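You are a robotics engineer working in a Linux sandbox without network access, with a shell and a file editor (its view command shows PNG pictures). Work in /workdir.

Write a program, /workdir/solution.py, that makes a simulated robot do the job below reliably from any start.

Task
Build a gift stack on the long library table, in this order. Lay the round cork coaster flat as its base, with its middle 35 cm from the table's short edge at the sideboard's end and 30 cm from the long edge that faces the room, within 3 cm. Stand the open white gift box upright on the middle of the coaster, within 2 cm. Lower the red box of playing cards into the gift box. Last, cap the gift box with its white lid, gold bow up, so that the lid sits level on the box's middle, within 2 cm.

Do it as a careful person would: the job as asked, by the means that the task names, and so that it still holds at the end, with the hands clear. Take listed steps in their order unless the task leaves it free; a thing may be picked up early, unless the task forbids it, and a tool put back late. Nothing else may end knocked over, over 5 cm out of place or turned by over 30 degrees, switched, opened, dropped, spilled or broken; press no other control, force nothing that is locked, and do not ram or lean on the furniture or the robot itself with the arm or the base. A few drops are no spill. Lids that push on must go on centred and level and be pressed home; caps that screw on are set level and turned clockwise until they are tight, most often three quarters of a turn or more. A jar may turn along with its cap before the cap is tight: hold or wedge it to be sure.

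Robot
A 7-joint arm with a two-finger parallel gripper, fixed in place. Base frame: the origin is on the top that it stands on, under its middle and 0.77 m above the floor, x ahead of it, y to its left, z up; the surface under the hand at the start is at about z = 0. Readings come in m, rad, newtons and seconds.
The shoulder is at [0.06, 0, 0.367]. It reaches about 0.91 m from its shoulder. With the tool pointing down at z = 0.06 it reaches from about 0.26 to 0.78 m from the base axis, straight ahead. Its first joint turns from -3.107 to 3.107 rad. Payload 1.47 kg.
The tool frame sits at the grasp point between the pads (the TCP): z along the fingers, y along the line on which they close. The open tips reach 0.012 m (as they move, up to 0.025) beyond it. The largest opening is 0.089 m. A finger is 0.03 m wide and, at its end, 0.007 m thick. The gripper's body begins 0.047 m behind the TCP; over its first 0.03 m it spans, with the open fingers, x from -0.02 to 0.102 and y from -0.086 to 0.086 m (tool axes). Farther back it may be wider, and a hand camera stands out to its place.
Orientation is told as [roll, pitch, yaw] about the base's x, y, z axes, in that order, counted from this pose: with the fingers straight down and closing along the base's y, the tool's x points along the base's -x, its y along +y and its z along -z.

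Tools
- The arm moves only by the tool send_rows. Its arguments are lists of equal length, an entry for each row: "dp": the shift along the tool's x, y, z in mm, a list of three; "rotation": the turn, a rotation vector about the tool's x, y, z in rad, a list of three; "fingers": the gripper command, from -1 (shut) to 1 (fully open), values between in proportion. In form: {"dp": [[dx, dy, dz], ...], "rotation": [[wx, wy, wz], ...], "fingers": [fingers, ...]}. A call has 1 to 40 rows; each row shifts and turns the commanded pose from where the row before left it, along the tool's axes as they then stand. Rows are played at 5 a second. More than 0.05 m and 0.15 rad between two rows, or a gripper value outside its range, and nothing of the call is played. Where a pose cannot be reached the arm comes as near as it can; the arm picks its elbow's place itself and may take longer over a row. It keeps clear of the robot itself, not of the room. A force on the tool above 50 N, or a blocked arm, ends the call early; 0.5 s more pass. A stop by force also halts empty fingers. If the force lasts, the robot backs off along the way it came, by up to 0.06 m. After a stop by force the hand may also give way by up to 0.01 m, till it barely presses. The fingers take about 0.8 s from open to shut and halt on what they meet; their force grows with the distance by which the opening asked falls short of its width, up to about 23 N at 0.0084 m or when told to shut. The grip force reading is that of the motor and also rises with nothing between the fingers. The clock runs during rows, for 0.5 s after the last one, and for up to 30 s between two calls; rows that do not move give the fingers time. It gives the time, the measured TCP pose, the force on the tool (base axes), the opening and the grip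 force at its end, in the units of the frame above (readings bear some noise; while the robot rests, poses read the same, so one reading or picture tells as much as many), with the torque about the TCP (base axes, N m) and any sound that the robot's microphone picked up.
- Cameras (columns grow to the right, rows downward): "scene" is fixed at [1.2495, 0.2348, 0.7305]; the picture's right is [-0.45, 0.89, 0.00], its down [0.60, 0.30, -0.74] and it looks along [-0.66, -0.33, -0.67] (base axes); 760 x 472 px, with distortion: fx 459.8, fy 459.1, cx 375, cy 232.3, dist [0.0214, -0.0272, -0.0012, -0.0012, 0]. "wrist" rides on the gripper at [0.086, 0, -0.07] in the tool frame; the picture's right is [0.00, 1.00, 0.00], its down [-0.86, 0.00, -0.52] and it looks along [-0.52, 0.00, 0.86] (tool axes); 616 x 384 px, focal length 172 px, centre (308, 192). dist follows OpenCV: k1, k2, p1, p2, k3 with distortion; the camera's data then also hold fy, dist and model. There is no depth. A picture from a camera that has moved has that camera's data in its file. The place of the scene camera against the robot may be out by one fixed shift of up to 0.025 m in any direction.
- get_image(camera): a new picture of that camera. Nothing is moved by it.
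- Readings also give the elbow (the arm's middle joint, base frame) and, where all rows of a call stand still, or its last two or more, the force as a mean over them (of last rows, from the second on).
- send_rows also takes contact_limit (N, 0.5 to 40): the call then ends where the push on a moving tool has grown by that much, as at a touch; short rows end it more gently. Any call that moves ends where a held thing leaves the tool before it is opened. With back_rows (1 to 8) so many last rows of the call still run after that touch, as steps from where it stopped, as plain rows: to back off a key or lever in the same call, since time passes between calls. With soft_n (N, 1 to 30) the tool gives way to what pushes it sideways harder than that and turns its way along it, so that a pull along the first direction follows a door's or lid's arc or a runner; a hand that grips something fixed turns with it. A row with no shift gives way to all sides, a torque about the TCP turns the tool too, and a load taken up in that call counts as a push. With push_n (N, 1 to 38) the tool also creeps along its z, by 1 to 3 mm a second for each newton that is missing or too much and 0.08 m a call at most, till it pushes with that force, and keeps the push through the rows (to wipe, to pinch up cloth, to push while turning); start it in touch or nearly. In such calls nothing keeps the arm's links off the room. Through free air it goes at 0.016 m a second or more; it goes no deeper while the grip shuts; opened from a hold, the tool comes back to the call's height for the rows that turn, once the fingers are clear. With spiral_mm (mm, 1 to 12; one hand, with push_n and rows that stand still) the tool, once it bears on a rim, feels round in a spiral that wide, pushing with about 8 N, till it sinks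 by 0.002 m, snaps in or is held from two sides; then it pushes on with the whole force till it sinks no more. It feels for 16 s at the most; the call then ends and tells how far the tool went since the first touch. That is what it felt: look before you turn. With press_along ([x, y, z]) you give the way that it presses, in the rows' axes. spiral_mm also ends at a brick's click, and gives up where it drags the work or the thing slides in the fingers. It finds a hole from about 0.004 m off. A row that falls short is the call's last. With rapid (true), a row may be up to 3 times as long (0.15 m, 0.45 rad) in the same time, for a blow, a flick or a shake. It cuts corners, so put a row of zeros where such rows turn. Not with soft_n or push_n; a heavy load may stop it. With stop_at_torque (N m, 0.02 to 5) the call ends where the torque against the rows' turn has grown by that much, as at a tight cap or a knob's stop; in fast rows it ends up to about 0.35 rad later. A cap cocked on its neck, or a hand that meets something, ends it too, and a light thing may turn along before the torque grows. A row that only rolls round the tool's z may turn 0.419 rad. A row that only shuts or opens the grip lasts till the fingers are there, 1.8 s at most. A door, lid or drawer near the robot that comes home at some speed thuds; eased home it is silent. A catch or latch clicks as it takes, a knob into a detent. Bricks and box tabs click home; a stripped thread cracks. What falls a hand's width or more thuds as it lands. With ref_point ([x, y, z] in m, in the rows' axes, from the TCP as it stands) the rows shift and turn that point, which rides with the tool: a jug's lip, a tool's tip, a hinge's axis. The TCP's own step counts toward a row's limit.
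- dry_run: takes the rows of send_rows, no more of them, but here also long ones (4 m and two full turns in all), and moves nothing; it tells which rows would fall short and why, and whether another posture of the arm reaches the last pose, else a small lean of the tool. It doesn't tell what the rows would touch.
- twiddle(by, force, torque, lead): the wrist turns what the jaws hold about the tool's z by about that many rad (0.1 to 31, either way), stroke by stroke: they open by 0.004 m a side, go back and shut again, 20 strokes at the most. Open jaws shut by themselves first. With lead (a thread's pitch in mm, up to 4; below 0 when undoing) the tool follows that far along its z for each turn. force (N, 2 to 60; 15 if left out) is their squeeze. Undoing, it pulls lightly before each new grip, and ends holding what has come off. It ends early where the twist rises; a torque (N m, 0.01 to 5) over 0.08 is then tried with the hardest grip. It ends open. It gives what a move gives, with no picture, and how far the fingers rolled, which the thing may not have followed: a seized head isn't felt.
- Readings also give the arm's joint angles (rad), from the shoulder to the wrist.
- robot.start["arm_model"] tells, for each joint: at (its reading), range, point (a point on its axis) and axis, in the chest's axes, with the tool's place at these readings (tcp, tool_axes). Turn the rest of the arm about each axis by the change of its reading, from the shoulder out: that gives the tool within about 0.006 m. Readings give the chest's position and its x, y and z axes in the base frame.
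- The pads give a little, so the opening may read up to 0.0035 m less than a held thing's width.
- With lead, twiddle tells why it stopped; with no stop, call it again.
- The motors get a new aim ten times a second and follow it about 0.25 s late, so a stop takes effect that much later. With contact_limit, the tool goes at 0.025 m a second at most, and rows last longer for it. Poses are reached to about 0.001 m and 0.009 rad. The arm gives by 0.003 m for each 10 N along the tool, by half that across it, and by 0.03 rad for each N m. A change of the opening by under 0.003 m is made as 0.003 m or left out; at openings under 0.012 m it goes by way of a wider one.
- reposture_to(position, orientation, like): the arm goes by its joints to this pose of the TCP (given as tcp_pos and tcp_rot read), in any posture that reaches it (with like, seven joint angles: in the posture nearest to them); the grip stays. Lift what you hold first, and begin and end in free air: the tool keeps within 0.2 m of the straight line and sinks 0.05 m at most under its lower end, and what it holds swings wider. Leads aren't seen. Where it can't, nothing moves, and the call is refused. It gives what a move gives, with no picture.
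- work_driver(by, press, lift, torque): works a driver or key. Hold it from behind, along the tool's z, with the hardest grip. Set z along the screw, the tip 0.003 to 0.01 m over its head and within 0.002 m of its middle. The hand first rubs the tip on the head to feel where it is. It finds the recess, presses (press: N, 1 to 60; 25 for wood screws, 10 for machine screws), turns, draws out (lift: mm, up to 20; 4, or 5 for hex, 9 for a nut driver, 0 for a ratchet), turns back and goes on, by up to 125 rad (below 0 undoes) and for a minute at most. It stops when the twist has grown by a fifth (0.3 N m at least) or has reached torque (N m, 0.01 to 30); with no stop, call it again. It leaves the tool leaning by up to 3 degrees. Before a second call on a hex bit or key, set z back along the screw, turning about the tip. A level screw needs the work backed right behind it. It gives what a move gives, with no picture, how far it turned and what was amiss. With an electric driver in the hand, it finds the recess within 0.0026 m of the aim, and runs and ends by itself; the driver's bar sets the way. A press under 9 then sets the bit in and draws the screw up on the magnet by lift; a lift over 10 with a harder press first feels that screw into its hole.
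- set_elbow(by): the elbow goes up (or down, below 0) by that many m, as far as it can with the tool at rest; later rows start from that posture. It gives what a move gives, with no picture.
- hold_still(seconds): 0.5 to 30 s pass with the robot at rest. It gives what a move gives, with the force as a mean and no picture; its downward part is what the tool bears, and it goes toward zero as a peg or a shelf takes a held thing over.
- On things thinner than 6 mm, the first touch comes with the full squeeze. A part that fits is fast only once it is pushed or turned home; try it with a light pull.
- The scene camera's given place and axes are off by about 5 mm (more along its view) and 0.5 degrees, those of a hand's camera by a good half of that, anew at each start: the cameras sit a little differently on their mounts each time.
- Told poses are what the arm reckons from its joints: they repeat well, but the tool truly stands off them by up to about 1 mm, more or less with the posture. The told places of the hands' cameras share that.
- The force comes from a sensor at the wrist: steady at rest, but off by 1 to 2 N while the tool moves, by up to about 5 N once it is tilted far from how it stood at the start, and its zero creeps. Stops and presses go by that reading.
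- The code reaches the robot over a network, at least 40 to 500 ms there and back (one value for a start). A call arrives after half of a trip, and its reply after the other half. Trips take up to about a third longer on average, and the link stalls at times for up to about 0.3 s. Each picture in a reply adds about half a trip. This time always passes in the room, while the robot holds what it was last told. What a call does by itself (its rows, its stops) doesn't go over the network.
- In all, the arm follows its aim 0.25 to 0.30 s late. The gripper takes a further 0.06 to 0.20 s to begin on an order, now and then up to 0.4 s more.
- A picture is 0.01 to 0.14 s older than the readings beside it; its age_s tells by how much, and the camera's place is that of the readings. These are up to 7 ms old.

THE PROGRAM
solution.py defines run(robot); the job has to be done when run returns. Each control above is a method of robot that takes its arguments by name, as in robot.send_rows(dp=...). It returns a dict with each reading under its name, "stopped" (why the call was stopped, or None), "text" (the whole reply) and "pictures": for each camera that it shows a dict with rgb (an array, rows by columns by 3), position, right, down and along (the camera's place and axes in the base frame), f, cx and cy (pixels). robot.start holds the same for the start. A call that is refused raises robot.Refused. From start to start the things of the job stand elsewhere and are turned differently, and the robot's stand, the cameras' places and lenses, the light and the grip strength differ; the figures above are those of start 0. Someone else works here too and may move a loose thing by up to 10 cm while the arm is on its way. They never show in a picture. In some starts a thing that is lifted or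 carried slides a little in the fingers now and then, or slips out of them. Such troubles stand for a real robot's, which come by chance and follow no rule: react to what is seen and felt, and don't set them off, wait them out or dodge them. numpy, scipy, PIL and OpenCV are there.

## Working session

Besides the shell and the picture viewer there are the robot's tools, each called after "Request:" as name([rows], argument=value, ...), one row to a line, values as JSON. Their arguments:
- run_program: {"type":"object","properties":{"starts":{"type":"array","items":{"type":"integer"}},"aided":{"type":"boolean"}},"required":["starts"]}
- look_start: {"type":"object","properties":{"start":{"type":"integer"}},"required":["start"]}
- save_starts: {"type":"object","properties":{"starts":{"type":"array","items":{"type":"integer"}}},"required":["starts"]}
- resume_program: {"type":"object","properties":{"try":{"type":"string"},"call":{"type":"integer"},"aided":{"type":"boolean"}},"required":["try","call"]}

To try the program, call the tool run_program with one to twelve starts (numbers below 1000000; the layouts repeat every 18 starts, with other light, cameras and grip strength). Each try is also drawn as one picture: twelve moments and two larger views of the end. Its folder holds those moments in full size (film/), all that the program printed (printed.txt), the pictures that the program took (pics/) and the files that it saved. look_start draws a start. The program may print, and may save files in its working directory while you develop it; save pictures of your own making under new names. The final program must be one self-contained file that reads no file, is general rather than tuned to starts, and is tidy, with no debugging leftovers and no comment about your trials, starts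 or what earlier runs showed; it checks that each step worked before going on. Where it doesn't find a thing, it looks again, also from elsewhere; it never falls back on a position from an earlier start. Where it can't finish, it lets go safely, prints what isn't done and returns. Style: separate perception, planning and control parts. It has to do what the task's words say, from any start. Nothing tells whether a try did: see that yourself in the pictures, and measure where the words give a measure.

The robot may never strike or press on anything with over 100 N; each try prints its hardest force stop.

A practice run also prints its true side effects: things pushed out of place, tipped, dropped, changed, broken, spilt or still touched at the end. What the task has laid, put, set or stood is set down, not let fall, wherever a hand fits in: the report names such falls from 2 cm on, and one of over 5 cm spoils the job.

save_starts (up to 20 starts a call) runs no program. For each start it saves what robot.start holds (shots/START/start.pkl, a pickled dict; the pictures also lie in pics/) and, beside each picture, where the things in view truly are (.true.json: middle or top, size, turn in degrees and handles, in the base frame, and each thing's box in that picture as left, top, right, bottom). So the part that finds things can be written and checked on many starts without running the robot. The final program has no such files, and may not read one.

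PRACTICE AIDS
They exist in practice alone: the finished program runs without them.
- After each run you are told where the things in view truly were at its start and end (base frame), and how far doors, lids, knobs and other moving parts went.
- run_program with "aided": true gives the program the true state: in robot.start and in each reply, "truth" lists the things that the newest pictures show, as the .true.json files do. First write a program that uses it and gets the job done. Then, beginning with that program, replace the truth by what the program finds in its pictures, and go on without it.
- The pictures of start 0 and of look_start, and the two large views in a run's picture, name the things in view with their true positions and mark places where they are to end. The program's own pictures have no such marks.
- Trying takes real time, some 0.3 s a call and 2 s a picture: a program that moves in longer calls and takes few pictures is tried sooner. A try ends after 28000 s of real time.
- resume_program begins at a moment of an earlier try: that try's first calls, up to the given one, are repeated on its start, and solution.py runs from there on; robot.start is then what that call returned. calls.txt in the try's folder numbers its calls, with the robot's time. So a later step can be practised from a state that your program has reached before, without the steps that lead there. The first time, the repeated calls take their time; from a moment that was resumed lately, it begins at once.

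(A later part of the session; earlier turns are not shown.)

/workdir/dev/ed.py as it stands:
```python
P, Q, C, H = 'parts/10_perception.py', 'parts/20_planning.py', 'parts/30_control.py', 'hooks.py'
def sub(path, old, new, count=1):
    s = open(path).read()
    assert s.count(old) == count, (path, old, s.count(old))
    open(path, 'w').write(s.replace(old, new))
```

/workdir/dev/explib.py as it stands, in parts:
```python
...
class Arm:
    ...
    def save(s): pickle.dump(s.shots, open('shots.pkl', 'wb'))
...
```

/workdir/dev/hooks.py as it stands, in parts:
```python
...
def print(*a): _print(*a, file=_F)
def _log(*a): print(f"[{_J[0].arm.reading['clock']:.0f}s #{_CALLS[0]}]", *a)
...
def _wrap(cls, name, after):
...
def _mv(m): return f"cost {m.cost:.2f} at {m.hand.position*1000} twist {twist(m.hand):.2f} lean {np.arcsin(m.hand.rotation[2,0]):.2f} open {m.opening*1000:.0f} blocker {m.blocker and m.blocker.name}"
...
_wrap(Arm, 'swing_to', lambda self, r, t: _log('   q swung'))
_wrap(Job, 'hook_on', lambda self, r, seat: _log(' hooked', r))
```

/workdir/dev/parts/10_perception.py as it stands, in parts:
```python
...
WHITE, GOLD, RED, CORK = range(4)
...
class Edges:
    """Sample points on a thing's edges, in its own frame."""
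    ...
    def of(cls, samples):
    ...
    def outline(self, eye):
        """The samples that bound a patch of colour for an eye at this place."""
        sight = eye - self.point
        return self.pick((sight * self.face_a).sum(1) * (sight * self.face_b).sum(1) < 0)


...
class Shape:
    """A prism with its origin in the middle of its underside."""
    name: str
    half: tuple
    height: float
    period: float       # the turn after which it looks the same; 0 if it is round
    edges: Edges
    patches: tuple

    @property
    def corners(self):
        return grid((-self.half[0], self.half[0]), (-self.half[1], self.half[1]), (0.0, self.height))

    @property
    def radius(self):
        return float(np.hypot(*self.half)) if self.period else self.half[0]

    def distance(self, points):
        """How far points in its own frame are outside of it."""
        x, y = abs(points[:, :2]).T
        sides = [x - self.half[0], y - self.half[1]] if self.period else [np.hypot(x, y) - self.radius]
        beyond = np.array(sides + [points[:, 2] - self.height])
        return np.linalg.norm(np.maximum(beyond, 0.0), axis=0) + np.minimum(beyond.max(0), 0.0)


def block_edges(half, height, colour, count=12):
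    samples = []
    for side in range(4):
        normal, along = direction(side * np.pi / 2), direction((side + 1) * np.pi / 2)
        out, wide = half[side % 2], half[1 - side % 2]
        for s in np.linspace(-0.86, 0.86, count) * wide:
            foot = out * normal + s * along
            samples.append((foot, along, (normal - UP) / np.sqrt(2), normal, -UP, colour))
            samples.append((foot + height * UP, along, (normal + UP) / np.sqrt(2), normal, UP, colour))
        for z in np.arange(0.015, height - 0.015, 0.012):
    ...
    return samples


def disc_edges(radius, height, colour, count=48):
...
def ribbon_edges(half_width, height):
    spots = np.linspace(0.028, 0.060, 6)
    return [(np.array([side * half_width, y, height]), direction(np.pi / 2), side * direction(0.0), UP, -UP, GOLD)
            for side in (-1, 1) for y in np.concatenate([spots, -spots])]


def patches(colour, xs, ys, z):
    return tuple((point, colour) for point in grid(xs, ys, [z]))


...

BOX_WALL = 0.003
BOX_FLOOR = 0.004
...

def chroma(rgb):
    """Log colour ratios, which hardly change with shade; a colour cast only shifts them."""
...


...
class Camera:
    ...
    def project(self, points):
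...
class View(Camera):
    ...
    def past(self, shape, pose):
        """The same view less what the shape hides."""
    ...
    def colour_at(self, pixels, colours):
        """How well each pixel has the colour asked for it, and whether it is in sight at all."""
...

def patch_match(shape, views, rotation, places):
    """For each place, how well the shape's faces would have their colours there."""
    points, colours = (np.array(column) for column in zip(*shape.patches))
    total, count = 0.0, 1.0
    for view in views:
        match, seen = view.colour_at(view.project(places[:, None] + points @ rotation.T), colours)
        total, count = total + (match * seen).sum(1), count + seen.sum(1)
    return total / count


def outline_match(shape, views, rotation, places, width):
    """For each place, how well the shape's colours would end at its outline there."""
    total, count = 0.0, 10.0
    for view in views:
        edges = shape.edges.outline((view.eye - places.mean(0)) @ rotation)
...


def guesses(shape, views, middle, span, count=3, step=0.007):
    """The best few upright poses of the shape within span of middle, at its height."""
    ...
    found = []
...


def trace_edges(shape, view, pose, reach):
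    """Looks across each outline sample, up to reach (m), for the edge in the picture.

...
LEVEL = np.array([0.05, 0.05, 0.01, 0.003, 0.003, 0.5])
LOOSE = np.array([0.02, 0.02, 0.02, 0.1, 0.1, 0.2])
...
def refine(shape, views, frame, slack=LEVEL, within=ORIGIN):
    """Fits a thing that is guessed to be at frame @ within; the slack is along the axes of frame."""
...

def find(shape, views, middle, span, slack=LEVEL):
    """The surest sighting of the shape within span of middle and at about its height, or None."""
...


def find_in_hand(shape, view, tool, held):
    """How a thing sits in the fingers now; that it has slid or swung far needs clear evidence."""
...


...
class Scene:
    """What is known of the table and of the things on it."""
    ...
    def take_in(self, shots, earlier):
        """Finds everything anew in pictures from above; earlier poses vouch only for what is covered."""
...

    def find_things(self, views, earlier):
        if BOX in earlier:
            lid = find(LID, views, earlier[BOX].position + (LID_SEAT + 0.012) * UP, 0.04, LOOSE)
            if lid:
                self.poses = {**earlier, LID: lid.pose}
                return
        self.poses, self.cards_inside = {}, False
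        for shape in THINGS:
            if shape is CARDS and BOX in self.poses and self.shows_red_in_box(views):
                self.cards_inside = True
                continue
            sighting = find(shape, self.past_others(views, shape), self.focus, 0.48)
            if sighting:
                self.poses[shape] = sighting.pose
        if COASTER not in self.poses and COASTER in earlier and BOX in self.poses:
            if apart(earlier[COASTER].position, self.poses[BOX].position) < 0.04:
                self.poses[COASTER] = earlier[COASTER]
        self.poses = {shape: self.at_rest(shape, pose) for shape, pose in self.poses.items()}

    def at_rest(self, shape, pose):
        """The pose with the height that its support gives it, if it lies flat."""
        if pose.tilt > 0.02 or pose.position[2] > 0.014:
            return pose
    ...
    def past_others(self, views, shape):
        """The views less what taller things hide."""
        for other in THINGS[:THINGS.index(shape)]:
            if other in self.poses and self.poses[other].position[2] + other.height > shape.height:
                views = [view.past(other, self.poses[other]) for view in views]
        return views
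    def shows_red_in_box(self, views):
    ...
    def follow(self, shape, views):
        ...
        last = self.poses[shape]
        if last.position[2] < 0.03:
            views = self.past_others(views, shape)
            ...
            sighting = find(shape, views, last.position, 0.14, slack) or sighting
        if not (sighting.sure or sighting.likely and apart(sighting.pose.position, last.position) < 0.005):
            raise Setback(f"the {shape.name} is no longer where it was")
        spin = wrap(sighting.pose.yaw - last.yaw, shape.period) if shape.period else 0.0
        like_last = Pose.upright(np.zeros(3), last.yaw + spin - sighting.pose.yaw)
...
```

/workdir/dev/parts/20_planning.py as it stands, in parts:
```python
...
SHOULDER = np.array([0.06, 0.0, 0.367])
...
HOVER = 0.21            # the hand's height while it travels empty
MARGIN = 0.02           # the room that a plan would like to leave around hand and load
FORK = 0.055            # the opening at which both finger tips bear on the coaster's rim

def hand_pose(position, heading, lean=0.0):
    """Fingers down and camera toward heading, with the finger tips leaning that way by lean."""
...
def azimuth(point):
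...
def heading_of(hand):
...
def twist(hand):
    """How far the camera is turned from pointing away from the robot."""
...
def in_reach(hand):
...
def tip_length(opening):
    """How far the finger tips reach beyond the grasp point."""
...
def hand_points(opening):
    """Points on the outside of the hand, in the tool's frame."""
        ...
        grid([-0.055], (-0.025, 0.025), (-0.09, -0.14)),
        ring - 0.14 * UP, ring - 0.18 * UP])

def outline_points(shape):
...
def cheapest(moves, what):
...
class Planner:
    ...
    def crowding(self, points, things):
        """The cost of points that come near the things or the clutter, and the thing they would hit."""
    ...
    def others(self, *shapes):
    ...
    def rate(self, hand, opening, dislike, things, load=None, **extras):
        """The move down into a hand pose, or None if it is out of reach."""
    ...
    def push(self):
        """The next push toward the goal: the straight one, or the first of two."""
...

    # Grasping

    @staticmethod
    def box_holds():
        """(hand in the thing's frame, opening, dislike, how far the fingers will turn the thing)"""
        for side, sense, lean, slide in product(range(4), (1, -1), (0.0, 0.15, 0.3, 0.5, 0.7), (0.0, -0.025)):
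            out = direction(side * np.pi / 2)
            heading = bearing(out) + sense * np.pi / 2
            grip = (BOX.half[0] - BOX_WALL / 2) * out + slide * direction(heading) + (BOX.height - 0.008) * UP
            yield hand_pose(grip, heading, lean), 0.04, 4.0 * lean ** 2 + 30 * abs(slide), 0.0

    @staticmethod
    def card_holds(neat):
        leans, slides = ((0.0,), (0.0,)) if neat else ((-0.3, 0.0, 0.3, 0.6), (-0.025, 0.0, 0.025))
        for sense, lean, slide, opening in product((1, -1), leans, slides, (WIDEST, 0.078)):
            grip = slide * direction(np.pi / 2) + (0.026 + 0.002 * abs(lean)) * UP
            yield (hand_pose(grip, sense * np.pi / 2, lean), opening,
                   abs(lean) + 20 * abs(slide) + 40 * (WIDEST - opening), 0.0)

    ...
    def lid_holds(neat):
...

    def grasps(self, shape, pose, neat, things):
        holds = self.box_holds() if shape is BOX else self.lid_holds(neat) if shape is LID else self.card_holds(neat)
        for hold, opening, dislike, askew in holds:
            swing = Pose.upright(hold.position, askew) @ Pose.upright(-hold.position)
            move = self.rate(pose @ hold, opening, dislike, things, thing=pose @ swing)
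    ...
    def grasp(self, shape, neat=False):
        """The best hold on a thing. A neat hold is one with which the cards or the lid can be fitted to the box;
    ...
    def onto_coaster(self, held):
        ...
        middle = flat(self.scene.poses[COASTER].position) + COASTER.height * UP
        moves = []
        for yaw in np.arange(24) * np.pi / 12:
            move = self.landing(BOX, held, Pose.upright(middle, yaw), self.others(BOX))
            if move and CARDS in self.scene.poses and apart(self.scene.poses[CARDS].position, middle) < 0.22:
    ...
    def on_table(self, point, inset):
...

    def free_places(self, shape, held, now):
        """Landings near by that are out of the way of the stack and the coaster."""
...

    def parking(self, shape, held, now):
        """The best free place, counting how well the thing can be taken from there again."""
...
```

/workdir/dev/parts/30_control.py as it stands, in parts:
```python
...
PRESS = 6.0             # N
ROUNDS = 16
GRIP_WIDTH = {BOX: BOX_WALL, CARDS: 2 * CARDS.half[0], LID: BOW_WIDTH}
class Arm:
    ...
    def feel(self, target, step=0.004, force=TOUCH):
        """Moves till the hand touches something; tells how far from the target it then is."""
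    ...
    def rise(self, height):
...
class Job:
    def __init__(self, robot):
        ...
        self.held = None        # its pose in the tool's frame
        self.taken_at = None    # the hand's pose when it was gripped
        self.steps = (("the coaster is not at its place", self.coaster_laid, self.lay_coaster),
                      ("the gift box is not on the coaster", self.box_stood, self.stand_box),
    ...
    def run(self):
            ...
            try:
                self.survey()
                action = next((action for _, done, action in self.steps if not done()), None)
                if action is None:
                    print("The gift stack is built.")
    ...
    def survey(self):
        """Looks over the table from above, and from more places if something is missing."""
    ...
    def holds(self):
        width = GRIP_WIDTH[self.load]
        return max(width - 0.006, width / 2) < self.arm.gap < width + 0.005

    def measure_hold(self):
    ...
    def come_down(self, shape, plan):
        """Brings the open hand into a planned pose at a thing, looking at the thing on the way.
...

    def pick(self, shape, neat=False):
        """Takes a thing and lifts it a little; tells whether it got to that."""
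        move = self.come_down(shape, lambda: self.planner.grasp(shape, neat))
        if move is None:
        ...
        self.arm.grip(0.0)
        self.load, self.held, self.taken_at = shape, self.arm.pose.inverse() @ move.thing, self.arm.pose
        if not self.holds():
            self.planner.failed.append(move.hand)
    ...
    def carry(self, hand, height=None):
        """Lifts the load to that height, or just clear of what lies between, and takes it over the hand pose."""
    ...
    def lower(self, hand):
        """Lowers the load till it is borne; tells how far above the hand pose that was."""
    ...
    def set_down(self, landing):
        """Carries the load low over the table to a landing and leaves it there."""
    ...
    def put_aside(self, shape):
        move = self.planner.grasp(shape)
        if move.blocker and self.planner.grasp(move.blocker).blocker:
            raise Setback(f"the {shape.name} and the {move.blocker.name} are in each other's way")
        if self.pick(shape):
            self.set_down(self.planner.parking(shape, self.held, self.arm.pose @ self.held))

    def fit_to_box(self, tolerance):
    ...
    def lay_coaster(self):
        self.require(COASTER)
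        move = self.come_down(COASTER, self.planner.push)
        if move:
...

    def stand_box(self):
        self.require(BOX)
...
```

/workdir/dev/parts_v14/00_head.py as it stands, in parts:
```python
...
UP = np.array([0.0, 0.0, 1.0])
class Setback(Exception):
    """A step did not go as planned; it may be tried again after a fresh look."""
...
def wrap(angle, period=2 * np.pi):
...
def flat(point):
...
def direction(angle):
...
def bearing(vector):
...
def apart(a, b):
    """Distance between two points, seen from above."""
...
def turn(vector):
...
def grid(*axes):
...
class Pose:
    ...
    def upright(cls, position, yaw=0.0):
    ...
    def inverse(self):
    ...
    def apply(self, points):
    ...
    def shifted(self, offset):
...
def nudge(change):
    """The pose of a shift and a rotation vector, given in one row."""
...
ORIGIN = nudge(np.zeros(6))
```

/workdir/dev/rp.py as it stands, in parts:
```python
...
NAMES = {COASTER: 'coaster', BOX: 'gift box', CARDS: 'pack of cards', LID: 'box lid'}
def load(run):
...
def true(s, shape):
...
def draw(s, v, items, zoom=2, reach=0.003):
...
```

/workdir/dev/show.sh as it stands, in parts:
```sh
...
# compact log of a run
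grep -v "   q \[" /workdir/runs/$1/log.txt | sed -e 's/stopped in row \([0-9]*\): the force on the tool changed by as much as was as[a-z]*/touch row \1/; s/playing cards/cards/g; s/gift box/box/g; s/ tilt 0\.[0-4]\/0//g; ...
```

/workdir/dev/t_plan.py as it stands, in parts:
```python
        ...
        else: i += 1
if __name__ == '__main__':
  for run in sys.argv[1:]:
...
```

```bash
cd /workdir/dev; cp -r parts parts_v17
python - <<'EOF'
from ed import *
sub(P, '''    edges: Edges
    patches: tuple

    @property
    def corners(self):
        return grid((-self.half[0], self.half[0]), (-self.half[1], self.half[1]), (0.0, self.height))
''', '''    corners: np.ndarray
    edges: Edges
    patches: tuple      # (point, the side from which it shows, colour)

    @property
    def middle(self):
        return self.height / 2 * UP
''')
sub(P, 'np.array(sides + [points[:, 2] - self.height])', 'np.array(sides + [abs(points[:, 2] - self.height / 2) - self.height / 2])')
sub(P, '''def block_edges(half''', '''def block_corners(half, height):
    return grid((-half[0], half[0]), (-half[1], half[1]), (0.0, height))


def block_edges(half''')
s = open(P).read()
a = s.index('def patches(colour'); b = s.index('def chroma(')
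s = s[:a] + '''def patches(colour, xs, ys, z, side=0):
    return tuple((point, side * UP, colour) for point in grid(xs, ys, [z]))


WALL = 0.003
BOX_FLOOR = 0.004
LID_TOP = 0.0285
LID_INSIDE = 0.066      # half the width inside the lid's skirt
LID_SEAT = 0.071        # the height of the lid's lower edge over the box's foot, once it is home
BOW_WIDTH = 0.018
BOW_SKEW = 0.14         # the bow's long axis against the lid's x
BOW = Pose.upright(LID_TOP * UP, BOW_SKEW).apply(block_corners((0.046, 0.011), 0.0235))

COASTER = Shape("coaster", (0.05, 0.05), 0.006, 0.0,
                block_corners((0.05, 0.05), 0.006),
                Edges.of(disc_edges(0.0498, 0.005, CORK)),
                patches(CORK, (-0.025, 0.0, 0.025), (-0.025, 0.0, 0.025), 0.006))
BOX = Shape("gift box", (0.0653, 0.0653), 0.097, np.pi / 2,
            block_corners((0.0653, 0.0653), 0.097),
            Edges.of(block_edges((0.0653, 0.0653), 0.097, WHITE)),
            patches(WHITE, (-0.05, 0.0, 0.05), (-0.05, 0.0, 0.05), 0.097))
CARDS = Shape("pack of cards", (0.033, 0.046), 0.019, np.pi,
              block_corners((0.033, 0.046), 0.019),
              Edges.of(block_edges((0.033, 0.046), 0.0185, RED, count=20)),
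              patches(RED, (-0.02, 0.02), (-0.03, -0.01, 0.01, 0.03), 0.012))
LID = Shape("lid", (0.0693, 0.0693), 0.052, np.pi,
            np.vstack([block_corners((0.0693, 0.0693), LID_TOP), BOW]),
            Edges.of(block_edges((0.0693, 0.0693), LID_TOP, WHITE) + ribbon_edges(0.009, LID_TOP)),
            patches(WHITE, (-0.045, 0.045), (-0.05, 0.05), LID_TOP, side=1)
            + patches(GOLD, (0.0,), (-0.055, 0.055), LID_TOP, side=1)
            + patches(GOLD, (-0.022, 0.0, 0.022), (0.0,), 0.046, side=1)
            + patches(WHITE, (-0.045, 0.0, 0.045), (-0.045, 0.0, 0.045), 0.01, side=-1))
THINGS = (BOX, LID, CARDS, COASTER)

# The tilts in which a thing is looked for: as it should lie, and as it may after a fall.
FLAT = (0.0,)
ON_RIM = (0.0, 0.22, 0.45)
FALLEN = {CARDS: (0.3, 0.6, 0.85, 1.1, 1.35, np.pi / 2),
          LID: (0.3, 0.6, 0.85, 1.1, 1.35, np.pi / 2, 1.9, 2.2, 2.5, 2.8, np.pi)}


''' + s[b:]
a = s.index('def patch_match('); b = s.index('def outline_match(')
s = s[:a] + '''def patch_match(shape, views, rotation, places):
    """For each place, how well the shape's faces would have their colours there."""
    points, sides, colours = (np.array(column) for column in zip(*shape.patches))
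    total, count = 0.0, 1.0
    for view in views:
        facing = (view.eye - places) @ rotation @ sides.T >= 0
        which = facing.any(0)
        match, seen = view.colour_at(view.project(places[:, None] + points[which] @ rotation.T), colours[which])
        seen = seen & facing[:, which]
        total, count = total + (match * seen).sum(1), count + seen.sum(1)
    return total / count


''' + s[b:]
a = s.index('def guesses('); b = s.index('def trace_edges(')
s = s[:a] + '''def stances(shape, tilts, step):
    """Poses that are tilted so, in turns by step, with their lowest corner at height 0."""
    for tilt in tilts:
        level = abs(np.sin(tilt)) < 0.01
        for yaw in np.arange(0.0, (shape.period or step) if level else 2 * np.pi, step):
            for spin in (0.0,) if level else (0.0, np.pi / 2):
                rotation = turn(yaw * UP) @ turn([0.0, tilt, 0.0]) @ turn(spin * UP)
                yield Pose(-(shape.corners @ rotation[2]).min() * UP, rotation)


def guesses(shape, views, middle, span, tilts):
    """The best few poses of the shape within span of middle, resting at its height."""
    count, step, yaw_step = (3, 0.007, np.pi / 20) if tilts is FLAT else (8, 0.012, np.pi / 12)
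    axis = np.arange(-span, span + step / 2, step)
    spots = middle + grid(axis, axis, [0.0])
    tiles = np.rint(spots[:, :2] / 0.12) @ [1, 100]
    found = []
    for stance in stances(shape, tilts, yaw_step):
        places = spots + stance.position
        faces = patch_match(shape, views, stance.rotation, places)
        for tile in np.unique(tiles[faces > 0.45]):
            which = np.flatnonzero((tiles == tile) & (faces > 0.45))
            score = outline_match(shape, views, stance.rotation, places[which], step) + 0.4 * faces[which]
            found.append((score.max(), Pose(places[which[score.argmax()]], stance.rotation)))
    best = []
    for _, pose in sorted(found, key=lambda entry: -entry[0]):
        if len(best) < count and all(apart(pose.position, other.position) > 0.03
                                     or pose.rotation[:, 2] @ other.rotation[:, 2] < 0.9 for other in best):
            best.append(pose)
    return best


''' + s[b:]
a = s.index('def find(shape'); b = s.index('def find_in_hand(')
s = s[:a] + '''def find(shape, views, middle, span, tilts=FLAT):
    """The surest sighting of the shape within span of middle and at about its height, or None."""
    poses = guesses(shape, views, middle, span, tilts)
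    if tilts is not FLAT:
        poses = [refine(shape, views, pose, LOOSE).pose for pose in poses]
    sightings = [refine(shape, views, pose, LEVEL if tilts is FLAT else LOOSE) for pose in poses]
    sightings = [sighting for sighting in sightings if sighting.sure]
    return max(sightings, key=lambda sighting: sighting.fit * min(sighting.shown, 0.6), default=None)


''' + s[b:]
a = s.index('    def find_things('); b = s.index('    def at_rest(')
s = s[:a] + '''    def find_things(self, views, earlier):
        if BOX in earlier:
            lid = find(LID, views, earlier[BOX].position + (LID_SEAT + 0.008) * UP, 0.07, ON_RIM)
            if lid:
                self.poses = {**earlier, LID: lid.pose}
                return
        self.poses, self.cards_inside = {}, False
        for shape in THINGS:
            sighting = find(shape, self.past_others(views, shape), self.focus, 0.48)
            if shape is CARDS and BOX in self.poses and not sighting:
                sighting = find(CARDS, views, self.poses[BOX].position + BOX.height * UP, 0.08, ON_RIM)
                self.cards_inside = not sighting and self.shows_red_in_box(views)
            if shape in FALLEN and not sighting and not self.cards_inside:
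                sighting = find(shape, self.past_others(views, shape), self.focus, 0.4, FALLEN[shape])
            if sighting:
                self.poses[shape] = sighting.pose
        if COASTER not in self.poses and COASTER in earlier and BOX in self.poses:
            if apart(earlier[COASTER].position, self.poses[BOX].position) < 0.04:
                self.poses[COASTER] = earlier[COASTER]
        self.poses = {shape: self.at_rest(shape, pose) for shape, pose in self.poses.items()}

''' + s[b:]
a = s.index('        if last.position[2] < 0.03:'); b = s.index('        if not (sighting.sure or')
s = s[:a] + '''        if last.apply(shape.corners)[:, 2].min() < 0.03:
            views = self.past_others(views, shape)
        sighting = refine(shape, views, last, LEVEL if last.tilt < 0.02 else LOOSE)
        if sighting.shown <= 0.3:
            return ORIGIN
        if sighting.fit < 0.8 and last.tilt < 0.02:
            sighting = find(shape, views, last.position, 0.14) or sighting
''' + s[b:]
a = s.index('        spin = wrap(sighting.pose.yaw')
s = s[:a] + '''        twins = [sighting.pose @ Pose.upright(np.zeros(3), step * shape.period) for step in range(4)]
        pose = min(twins, key=last.angle_to) if shape.period else Pose(sighting.pose.position, last.rotation)
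        self.poses[shape] = self.at_rest(shape, pose)
        return self.poses[shape] @ last.inverse()


'''
s = s.replace('''            if other in self.poses and self.poses[other].position[2] + other.height > shape.height:
''', '''            if other in self.poses:
''').replace('"""The views less what taller things hide."""', '"""The views less what the taller kinds of thing hide."""')
open(P, 'w').write(s)
for f in (Q, C): t = open(f).read(); open(f, 'w').write(t.replace('BOX_WALL', 'WALL'))
EOF
cat > t_odd.py <<'EOF'
from rp import *
from t_plan import surveys
from multiprocessing import Pool
def scene_for(d, shots, earlier=None):
    sc = Scene.__new__(Scene); sc.wood = d['wood']; sc.mount = d['mount']; sc.corner = None; sc.poses = {}; sc.cards_inside = False
    sc.focus = flat(true(shots[0], BOX).position) if true(shots[0], BOX) else np.array([0.6, -0.1, 0])
    e = {BOX: true(s, BOX) for s in shots if true(s, BOX)}
    sc.take_in([(s['pic'], s['tool']) for s in shots], e if earlier is None else earlier); return sc
def after(d, call): return [s for s in d['shots'] if s['call'] > call and abs(s['pos'][2] - 0.36) < 0.01][:3]
def report(sc, shots):
    T = {t['name']: t for s in shots for t in s['truth']}; out = []
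    for k in (BOX, LID, CARDS):
        t = T.get(NAMES[k]); p = sc.poses.get(k)
        out.append(f'{k.name[:4]} ' + ('-' if p is None else f"{(p.apply(k.middle) - t['centre']) * 1000} {np.degrees(p.tilt):.0f}/{t['tilt']}" if t else 'no truth'))
    return ' | '.join(out) + f' inside {sc.cards_inside}'
CASES = [('017_start47', 89), ('017_start49', 81), ('017_start52', 87), ('017_start53', 80), ('017_start50', 91), ('017_start51', 99), ('017_start45', 239), ('015_start40', 110), ('017_start47', 120), ('017_start48', 192), ('017_start53', 147)]
def work(case):
    d = load(case[0]); shots = after(d, case[1]); t0 = time.time(); sc = scene_for(d, shots)
    return f'{case} {time.time() - t0:.0f}s ' + report(sc, shots)
if __name__ == '__main__':
    for r in Pool(2).imap(work, CASES): print(r, flush=True)
EOF
OMP_NUM_THREADS=1 python t_odd.py
```

```text
('017_start47', 89) 4s gift [ 0.3 -0.5 -6.5] 0/0 | lid [-0.1 -0.2  0. ] 0/0 | pack [-0.5 -1.   0.5] 2/0 inside False
('017_start49', 81) 4s gift [-1.8  2.  -6.5] 0/0 | lid [-0.3  2.8  0. ] 0/0 | pack [-1.6  1.2 -1.7] 13/0 inside False
('017_start52', 87) 4s gift [-0.7 -0.2 -6.5] 0/0 | lid [-1.4  0.7  0. ] 0/0 | pack [ 0.4 -0.1 -0. ] 3/0 inside False
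('017_start53', 80) 4s gift [ 2.   0.  -6.5] 0/0 | lid [0.9 0.3 0. ] 0/0 | pack [ 1.3  0.5 -1.8] 5/0 inside False
('017_start50', 91) 7s gift [ 0.8  2.  -6.5] 0/0 | lid [0.4 2.2 0. ] 0/0 | pack [1.6 1.5 0.6] 90/90 inside False
('017_start51', 99) 7s gift [ 1.   1.2 -6.5] 0/0 | lid [0.  0.9 0. ] 0/0 | pack [ 0.6 -0.3 -8.4] 73/73 inside False
('017_start45', 239) 20s gift [ 0.4  2.  -6.5] 0/0 | lid [0.5 2.8 1.3] 48/49 | pack - inside True
('015_start40', 110) 18s gift [ 0.7 -0.2 -5.5] 0/0 | lid [ 0.1 -0.6  0.9] 48/48 | pack - inside True
('017_start47', 120) 20s gift [ 0.5 -0.5 -6.5] 0/0 | lid - | pack [-0.4 -1.   0.5] 3/0 inside False
('017_start48', 192) 19s gift [ 1.2 -0.2 -6.5] 0/0 | lid - | pack - inside True
('017_start53', 147) 18s gift [ 2.3  0.  -6.5] 0/0 | lid [ 2.1 -1.5 -1. ] 178/180 | pack [ 1.6  0.4 -1.6] 4/0 inside False
```

```bash
cd /workdir/dev; cat > v2.py <<'EOF'
from t_odd import *
rows = []
for run, call in (('017_start47', 120), ('017_start48', 192)):
    d = load(run); shots = after(d, call); t = [t for s in shots for t in s['truth'] if t['name'] == 'box lid'][0]
    vs = [view(d, s) for s in shots]; box = [true(s, BOX) for s in shots if true(s, BOX)][0]
    pv = [v.past(BOX, box) for v in vs]
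    gs = guesses(LID, pv, flat(t['centre']), 0.1, FALLEN[LID]); best = None
    for g in gs:
        r = refine(LID, pv, refine(LID, pv, g, LOOSE).pose, LOOSE)
        print(run, (r.pose.apply(LID.middle) - t['centre']) * 1000, '%.0f fit %.2f shown %.2f faces %.2f' % (np.degrees(r.pose.tilt), r.fit, r.shown, patch_match(LID, pv, r.pose.rotation, r.pose.position[None])[0]))
        if best is None or abs(r.pose.tilt - np.radians(t['tilt'])) + 20 * np.linalg.norm(r.pose.apply(LID.middle) - t['centre']) < best[0]: best = (abs(r.pose.tilt - np.radians(t['tilt'])) + 20 * np.linalg.norm(r.pose.apply(LID.middle) - t['centre']), r.pose)
    ims = []
    for s, v in zip(shots, pv):
        im = draw(s, v, [(LID, best[1])], zoom=3); c = np.clip((v.project(np.array(t['centre'])) * 3).astype(int), 170, [616 * 3 - 170, 384 * 3 - 170]); ims.append(im[c[1] - 170:c[1] + 170, c[0] - 170:c[0] + 170])
    rows.append(np.hstack(ims))
save('v2.png', np.vstack(rows))
EOF
python v2.py
```

```text
017_start47 [-0.7 -0.2  2.3] 179 fit 0.55 shown 1.00 faces 0.96
017_start47 [-1.  -0.2 22. ] 146 fit 0.32 shown 1.00 faces 0.89
017_start47 [-50.5  12.   66.8] 81 fit 0.29 shown 0.96 faces 0.74
017_start47 [-3.2 -1.6 -2.2] 173 fit 0.45 shown 1.00 faces 0.96
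017_start47 [-3.8 -1.2  7.2] 159 fit 0.30 shown 1.00 faces 0.96
017_start47 [-2.   0.1  2.8] 169 fit 0.45 shown 1.00 faces 0.96
017_start47 [-29.2   6.6  61.4] 102 fit 0.29 shown 0.99 faces 0.74
017_start47 [-20.5  10.8  38.6] 81 fit 0.17 shown 1.00 faces 0.89
017_start48 [-0.3  0.4  2.4] 161 fit 0.58 shown 0.73 faces 0.96
017_start48 [-0.2  0.5  2. ] 162 fit 0.59 shown 0.73 faces 0.96
017_start48 [-3.1  3.6  9.8] 155 fit 0.48 shown 0.73 faces 0.96
017_start48 [-2.   2.6 14.1] 143 fit 0.46 shown 0.73 faces 0.96
017_start48 [  1.1   5.9 -12.2] 168 fit 0.36 shown 0.76 faces 0.96
017_start48 [-8.4  5.2 30.4] 124 fit 0.23 shown 0.79 faces 0.95
017_start48 [ 2.7 17.4 34.7] 113 fit 0.21 shown 0.69 faces 0.92
017_start48 [ 9.4  6.7 43.9] 127 fit 0.20 shown 0.75 faces 0.87
```

View /workdir/dev/v2.png

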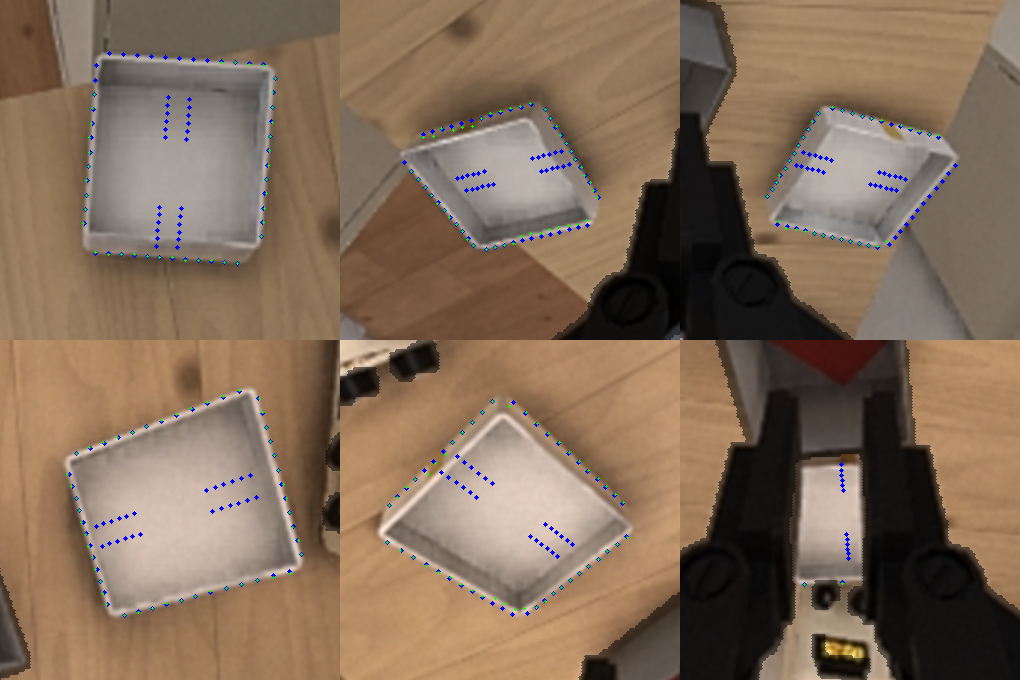

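```bash
cd /workdir/dev; python - <<'EOF'
from ed import *
sub(P, 'return self.pick((sight * self.face_a).sum(1) * (sight * self.face_b).sum(1) < 0)', 'return self.pick(((sight * self.face_a).sum(1) > 0) != ((sight * self.face_b).sum(1) > 0))')
sub(P, 'side * direction(0.0), UP, -UP, GOLD)', 'side * direction(0.0), UP, 0 * UP, GOLD)')
s = open(P).read()
a = s.index('        for shape in THINGS:\n            sighting = find('); b = s.index('        if COASTER not in self.poses and COASTER in earlier')
s = s[:a] + '''        for shape in THINGS:
            sighting = self.search(shape, views)
            if sighting:
                self.poses[shape] = sighting.pose
''' + s[b:]
s = s.replace('''    def at_rest(self''', '''    def search(self, shape, views):
        """Looks for a thing flat on the table first, then for where else it may have got to."""
        clear = self.past_others(views, shape)
        sighting = find(shape, clear, self.focus, 0.48)
        if sighting or shape not in FALLEN:
            return sighting
        if shape is CARDS and BOX in self.poses:
            rim = self.poses[BOX].position + BOX.height * UP
            sighting = find(CARDS, views, rim, 0.08) or find(CARDS, views, rim, 0.08, ON_RIM)
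            self.cards_inside = not sighting and self.shows_red_in_box(views)
            if sighting or self.cards_inside:
                return sighting
        return find(shape, clear, self.focus, 0.4, FALLEN[shape])

    def at_rest(self''')
open(P, 'w').write(s)

# planning
sub(Q, '''FORK = 0.055 ''', '''STEEP = 0.5             # tilted by more than this, a thing is not grasped as it lies
OVERTURNED = 2.6        # tilted by more than this, the lid lies on its bow
FLIP = (1.2, -1.0)      # the hand's lean before and after it turns the lid over
FORK = 0.055 ''')
sub(Q, 'ring - 0.14 * UP, ring - 0.18 * UP])', '*(ring - back * UP for back in (0.14, 0.18, 0.22, 0.27))])')
sub(Q, '''    # Grasping
''', '''    # Making a thing fall flat

    def topple(self, shape):
        """A push with shut fingers: across a thing that stands on edge, or along the foot of one that leans."""
        pose, things = self.scene.poses[shape], self.others(shape)
        corners, middle, face = pose.apply(shape.corners), pose.apply(shape.middle), pose.rotation[:, 2]
        back, top = -direction(bearing(face)), corners[:, 2].max()
        if abs(face[2]) < 0.1:
            options = [(sense * back, top - 0.015, 0.04, 0.0) for sense in ((1, -1) if shape is CARDS else (1,))]
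        else:
            options = [(sense * np.cross(UP, back), share * top, 0.15, 1.0)
                       for sense in (1, -1) for share in (0.15, 0.35)]
        moves = []
        for (way, height, length, slant), quarter, lean in product(options, range(4), (-0.3, 0.0, 0.3, 0.6)):
            level = middle + slant * (height - middle[2]) * (UP - face[2] * face) / (1 - face[2] ** 2)
            behind = ((middle - corners) @ way).max() + 0.05
            hand = hand_pose(flat(level) - behind * way + height * UP, bearing(way) + quarter * np.pi / 2, lean)
            hand = hand @ Pose.upright(-tip_length(0.0) * UP)
            last = hand.shifted((0.05 + length) * way)
            fingers = hand.apply(hand_points(0.0))
            if in_reach(last) and self.on_table(last.position + shape.radius * way, 0.05):
                load = np.vstack([fingers + share * (last.position - hand.position) for share in np.linspace(0, 1, 8)])
                ahead = corners + (length + shape.radius / 2) * way
                dislike = abs(lean) + 0.2 * self.crowding(ahead, things)[0] + self.crowding(fingers, {shape: pose})[0]
                moves.append(self.rate(hand, 0.0, dislike, things, load, end=last))
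        return replace(cheapest(moves, f"the {shape.name}"), blocker=None)

    # Grasping
''')
sub(Q, '''    def grasps(self, shape, pose, neat, things):
        holds = self.box_holds() if shape is BOX else self.lid_holds(neat) if shape is LID else self.card_holds(neat)
        for hold, opening, dislike, askew in holds:
''', '''    @staticmethod
    def skirt_holds():
        overturned = nudge(np.array([0.0, 0.0, 0.0, np.pi, 0.0, 0.0]))
        for side, sense in product(range(4), (1, -1)):
            out = direction(side * np.pi / 2)
            heading = bearing(out) + sense * np.pi / 2
            grip = (LID.half[0] - WALL / 2) * out - 0.026 * direction(heading) + 0.007 * UP
            yield overturned @ hand_pose(grip, heading, FLIP[0]), 0.036, 0.0, 0.0

    def grasps(self, shape, pose, neat, things):
        if shape is LID:
            holds = self.skirt_holds() if pose.tilt > OVERTURNED else self.lid_holds(neat)
        else:
            holds = self.box_holds() if shape is BOX else self.card_holds(neat)
        for hold, opening, dislike, askew in holds:
''')
s = open(Q).read()
a = s.index('    def free_places('); b = s.index('    def parking(')
s = s[:a] + '''    def spots(self, shape, now):
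        """Places on the table, disliked as far as they are from now or in the way of the stack and the coaster."""
        goal = self.scene.goal
        coaster = self.scene.poses.get(COASTER, Pose.upright(goal)).position
        behind = 0.08 * direction(bearing(coaster - goal)) * (apart(coaster, goal) > 0.01)
        lane = np.linspace(coaster + behind, goal, 8)
        for out, swing in product(np.arange(0.36, 0.75, 0.03), np.arange(-0.84, 0.85, 0.06)):
            spot = flat(SHOULDER) + out * direction(azimuth(goal) + swing)
            if self.on_table(spot, shape.radius + 0.01):
                squeeze = max(0.21 - min(apart(spot, point) for point in lane), 0.0)
                uneven = sum(apart(spot, place) < 0.1 for place in self.uneven)
                yield spot, 3.0 * apart(spot, now.position) + 60 * squeeze + 6.0 * uneven

    def turning_over(self, held, now):
        """Where to stand the lid on its edge, tilted so far that it falls flat with its bow up."""
        moves = []
        for (spot, dislike), spin in product(self.spots(LID, now), (-0.8, -0.4, 0.0, 0.4, 0.8)):
            hand = hand_pose(spot, azimuth(spot) + spin, FLIP[1])
            hand = hand.shifted(-(hand @ held).apply(LID.corners)[:, 2].min() * UP)
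            fallen = Pose.upright(spot, heading_of(hand)).apply(1.3 * outline_points(LID))
            moves.append(self.rate(hand, 0.036, dislike, self.others(LID), fallen, thing=hand @ held))
        return cheapest(moves, "a free place")

''' + s[b:]
s = s.replace('''        moves = []
        for move in sorted(filter(None, self.free_places(shape, held, now)), key=lambda move: move.cost):
''', '''        landings = [self.landing(shape, held, Pose.upright(spot, now.yaw + spin), self.others(shape),
                                 dislike + 0.2 * abs(spin))
                    for spot, dislike in self.spots(shape, now)
                    for spin in (0.0, -twist(Pose.upright(spot, now.yaw) @ held.inverse()))]
        moves = []
        for move in sorted(filter(None, landings), key=lambda move: move.cost):
''')
open(Q, 'w').write(s)

# control
sub(C, 'ROUNDS = 16', 'ROUNDS = 24')
sub(C, '''        self.taken_at = None ''', '''        self.width = None       # its width between the fingers
        self.taken_at = None ''')
sub(C, '''        width = GRIP_WIDTH[self.load]
        return max(width - 0.006, width / 2) < self.arm.gap < width + 0.005
''', '''        return max(self.width - 0.006, self.width / 2) < self.arm.gap < self.width + 0.005
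''')
sub(C, '''    def pick(self, shape, neat=False):
        """Takes a thing and lifts it a little; tells whether it got to that."""
''', '''    def push(self, shape, plan):
        move = self.come_down(shape, plan)
        if move:
            stopped = self.arm.feel(move.end, step=0.005, force=PRESS) > 0.005
            back = direction(bearing(move.hand.position - move.end.position))
            self.arm.move(self.arm.pose.shifted(0.006 * back + 0.01 * UP), step=0.01)
            self.arm.rise(HOVER)
            if stopped:
                self.planner.failed.append(move.hand)
                raise Setback(f"the {shape.name} met something on its way")

    def pick(self, shape, neat=False):
        """Takes a thing that lies as it should, or else rights it; tells whether it is in the fingers then."""
        tilt = self.scene.poses[shape].tilt
        if tilt < STEEP:
            return self.take(shape, GRIP_WIDTH[shape], neat)
        if tilt < OVERTURNED:
            self.push(shape, lambda: self.planner.topple(shape))
        elif self.take(shape, WALL):
            self.turn_over()
        return False

    def turn_over(self):
        landing = self.planner.turning_over(self.held, self.arm.pose @ self.held)
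        self.carry(landing.hand, 0.15)
        self.lower(landing.hand)
        self.arm.grip(landing.opening)
        self.load = None
        self.arm.move(self.arm.pose @ Pose.upright(-0.08 * UP), step=0.01)
        self.arm.rise(HOVER)

    def take(self, shape, width, neat=False):
        """Grips a thing and lifts it a little; tells whether it got to that."""
''')
sub(C, '''        self.load, self.held, self.taken_at = shape, self.arm.pose.inverse() @ move.thing, self.arm.pose
''', '''        self.load, self.width, self.taken_at = shape, width, self.arm.pose
        self.held = self.arm.pose.inverse() @ move.thing
''')
s = open(C).read()
a = s.index('        move = self.come_down(COASTER'); b = s.index('    def stand_box(')
s = s[:a] + '        self.push(COASTER, self.planner.push)\n\n' + s[b:]
open(C, 'w').write(s)
sub(C, '''        move = self.planner.grasp(shape)
        if move.blocker and self.planner.grasp(move.blocker).blocker:
            raise Setback(f"the {shape.name} and the {move.blocker.name} are in each other's way")
        if self.pick(shape):
            self.set_down(self.planner.parking(shape, self.held, self.arm.pose @ self.held))
''', '''        if shape in self.clearing:
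            raise Setback(f"the {shape.name} is hemmed in")
        self.clearing.add(shape)
        if self.pick(shape):
            self.set_down(self.planner.parking(shape, self.held, self.arm.pose @ self.held))
''')
sub(C, '''        self.steps = (''', '''        self.clearing = set()   # the things that are to be put aside in this round
        self.steps = (''')
sub(C, '''            try:
                self.survey()
''', '''            self.clearing.clear()
            try:
                self.survey()
''')
sub(H, "_wrap(Job, 'hook_on'", "_wrap(Planner, 'topple', lambda self, r, s: _log(' plan topple', s.name, _mv(r), 'to', r.end.position * 1000))\n_wrap(Planner, 'turning_over', lambda self, r, *a: _log(' plan turn over', _mv(r)))\n_wrap(Job, 'hook_on'")
EOF
cat >> t_odd.py <<'EOF'
EOF
python - <<'EOF'
s = open('/workdir/dev/t_odd.py').read()
s = s.replace("from t_plan import surveys", "from t_plan import surveys, mv")
s = s.replace("""    return f'{case} {time.time() - t0:.0f}s ' + report(sc, shots)""", """    out = f'{case[0][-2:]} {time.time() - t0:.0f}s ' + report(sc, shots); pl = Planner(sc)
    for k in (CARDS, LID):
        p = sc.poses.get(k)
        if p is None or (p.tilt < 0.02 and p.position[2] < 0.02): continue
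        try:
            if STEEP < p.tilt < OVERTURNED: m = pl.topple(k); out += f'\\n     topple {mv(m)} by {(m.end.position - m.hand.position)[:2] * 1000}'
            else:
                m = pl.grasp(k, p.tilt < STEEP); out += f'\\n     grasp {k.name[:4]} {mv(m)}'
                if p.tilt > OVERTURNED: out += '\\n     turn ' + mv(pl.turning_over(m.hand.inverse() @ m.thing, p))
        except Setback as e: out += f'\\n     {e}'
    return out""")
open('/workdir/dev/t_odd.py', 'w').write(s)
EOF
OMP_NUM_THREADS=1 python t_odd.py | sed 's/gift [^|]*| //; s/blocker None//; s/inside//'
```

```text
47 4s lid [-0.1 -0.2  0. ] 0/0 | pack [-0.7 -0.9  0.8] 0/0  False
     grasp pack cost 0.63 at [ 567.3 -147.9  130.3] twist -0.77 lean 0.00 open 89 
49 4s lid [-0.3  2.8  0. ] 0/0 | pack [-1.1  1.4  0.3] 0/0  False
     grasp pack cost 0.31 at [ 606.9 -166.6  129.8] twist 0.81 lean -0.00 open 89 
52 4s lid [-1.4  0.7  0. ] 0/0 | pack [0.1 0.1 0.2] 0/0  False
     grasp pack cost 0.68 at [491.1 224.1 129.7] twist -0.99 lean 0.00 open 89 
53 4s lid [0.9 0.3 0. ] 0/0 | pack [ 1.2  0.5 -1.3] 0/0  False
     grasp pack cost 0.15 at [ 511.2 -199.5  128.2] twist -0.63 lean -0.00 open 89 
50 8s lid [0.4 2.2 0. ] 0/0 | pack [1.6 1.5 0.6] 90/90  False
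     topple cost 5.59 at [ 479.4 -306.    76.5] twist 0.10 lean 0.00 open 0  by [45.5 77.7]
51 9s lid [0.  0.9 0. ] 0/0 | pack [ 0.6 -0.3 -8.4] 73/73  False
     topple cost 2.01 at [315.3 361.8  33. ] twist -0.33 lean 0.30 open 0  by [ 116.5 -162.6]
45 19s lid [0.5 2.8 1.2] 48/49 | pack -  True
     topple cost 0.02 at [ 403.9 -276.1   43.4] twist 0.33 lean 0.00 open 0  by [188.  -68.2]
40 18s lid [ 0.1 -0.6  0.9] 48/48 | pack -  True
     topple cost 0.93 at [ 534.4 -273.8   42.1] twist 0.38 lean 0.30 open 0  by [197.9 -28.8]
47 19s lid [-0.7 -0.1  2.4] 179/180 | pack [-0.6 -0.9  1. ] 0/0  False
     grasp pack cost 0.62 at [ 567.4 -147.8  130.5] twist -0.76 lean 0.00 open 89 
     grasp lid cost 4.09 at [ 800.4 -282.8   61.2] twist 0.10 lean 1.21 open 36 blocker pack of cards
     turn cost 1.46 at [419.6  16.8  72.9] twist 0.00 lean -1.00 open 36 
48 18s lid [-0.2  0.5  1.9] 162/160 | pack -  True
     grasp lid cost 7.17 at [ 647.9 -335.2   80.9] twist 0.72 lean 1.10 open 36 
     turn cost 0.92 at [ 399.4 -119.9   72.9] twist 0.00 lean -1.00 open 36 
53 16s lid [ 2.1 -1.5 -1. ] 178/180 | pack [ 1.5  0.4 -0.9] 0/0  False
     grasp pack cost 0.12 at [ 511.5 -199.6  128.6] twist -0.62 lean -0.00 open 89 
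     grasp lid cost 5.77 at [ 727.3 -319.6   58.2] twist 0.16 lean 1.23 open 36 blocker pack of cards
     turn cost 1.81 at [419.3  22.8  72.9] twist 0.40 lean -1.00 open 36 
```

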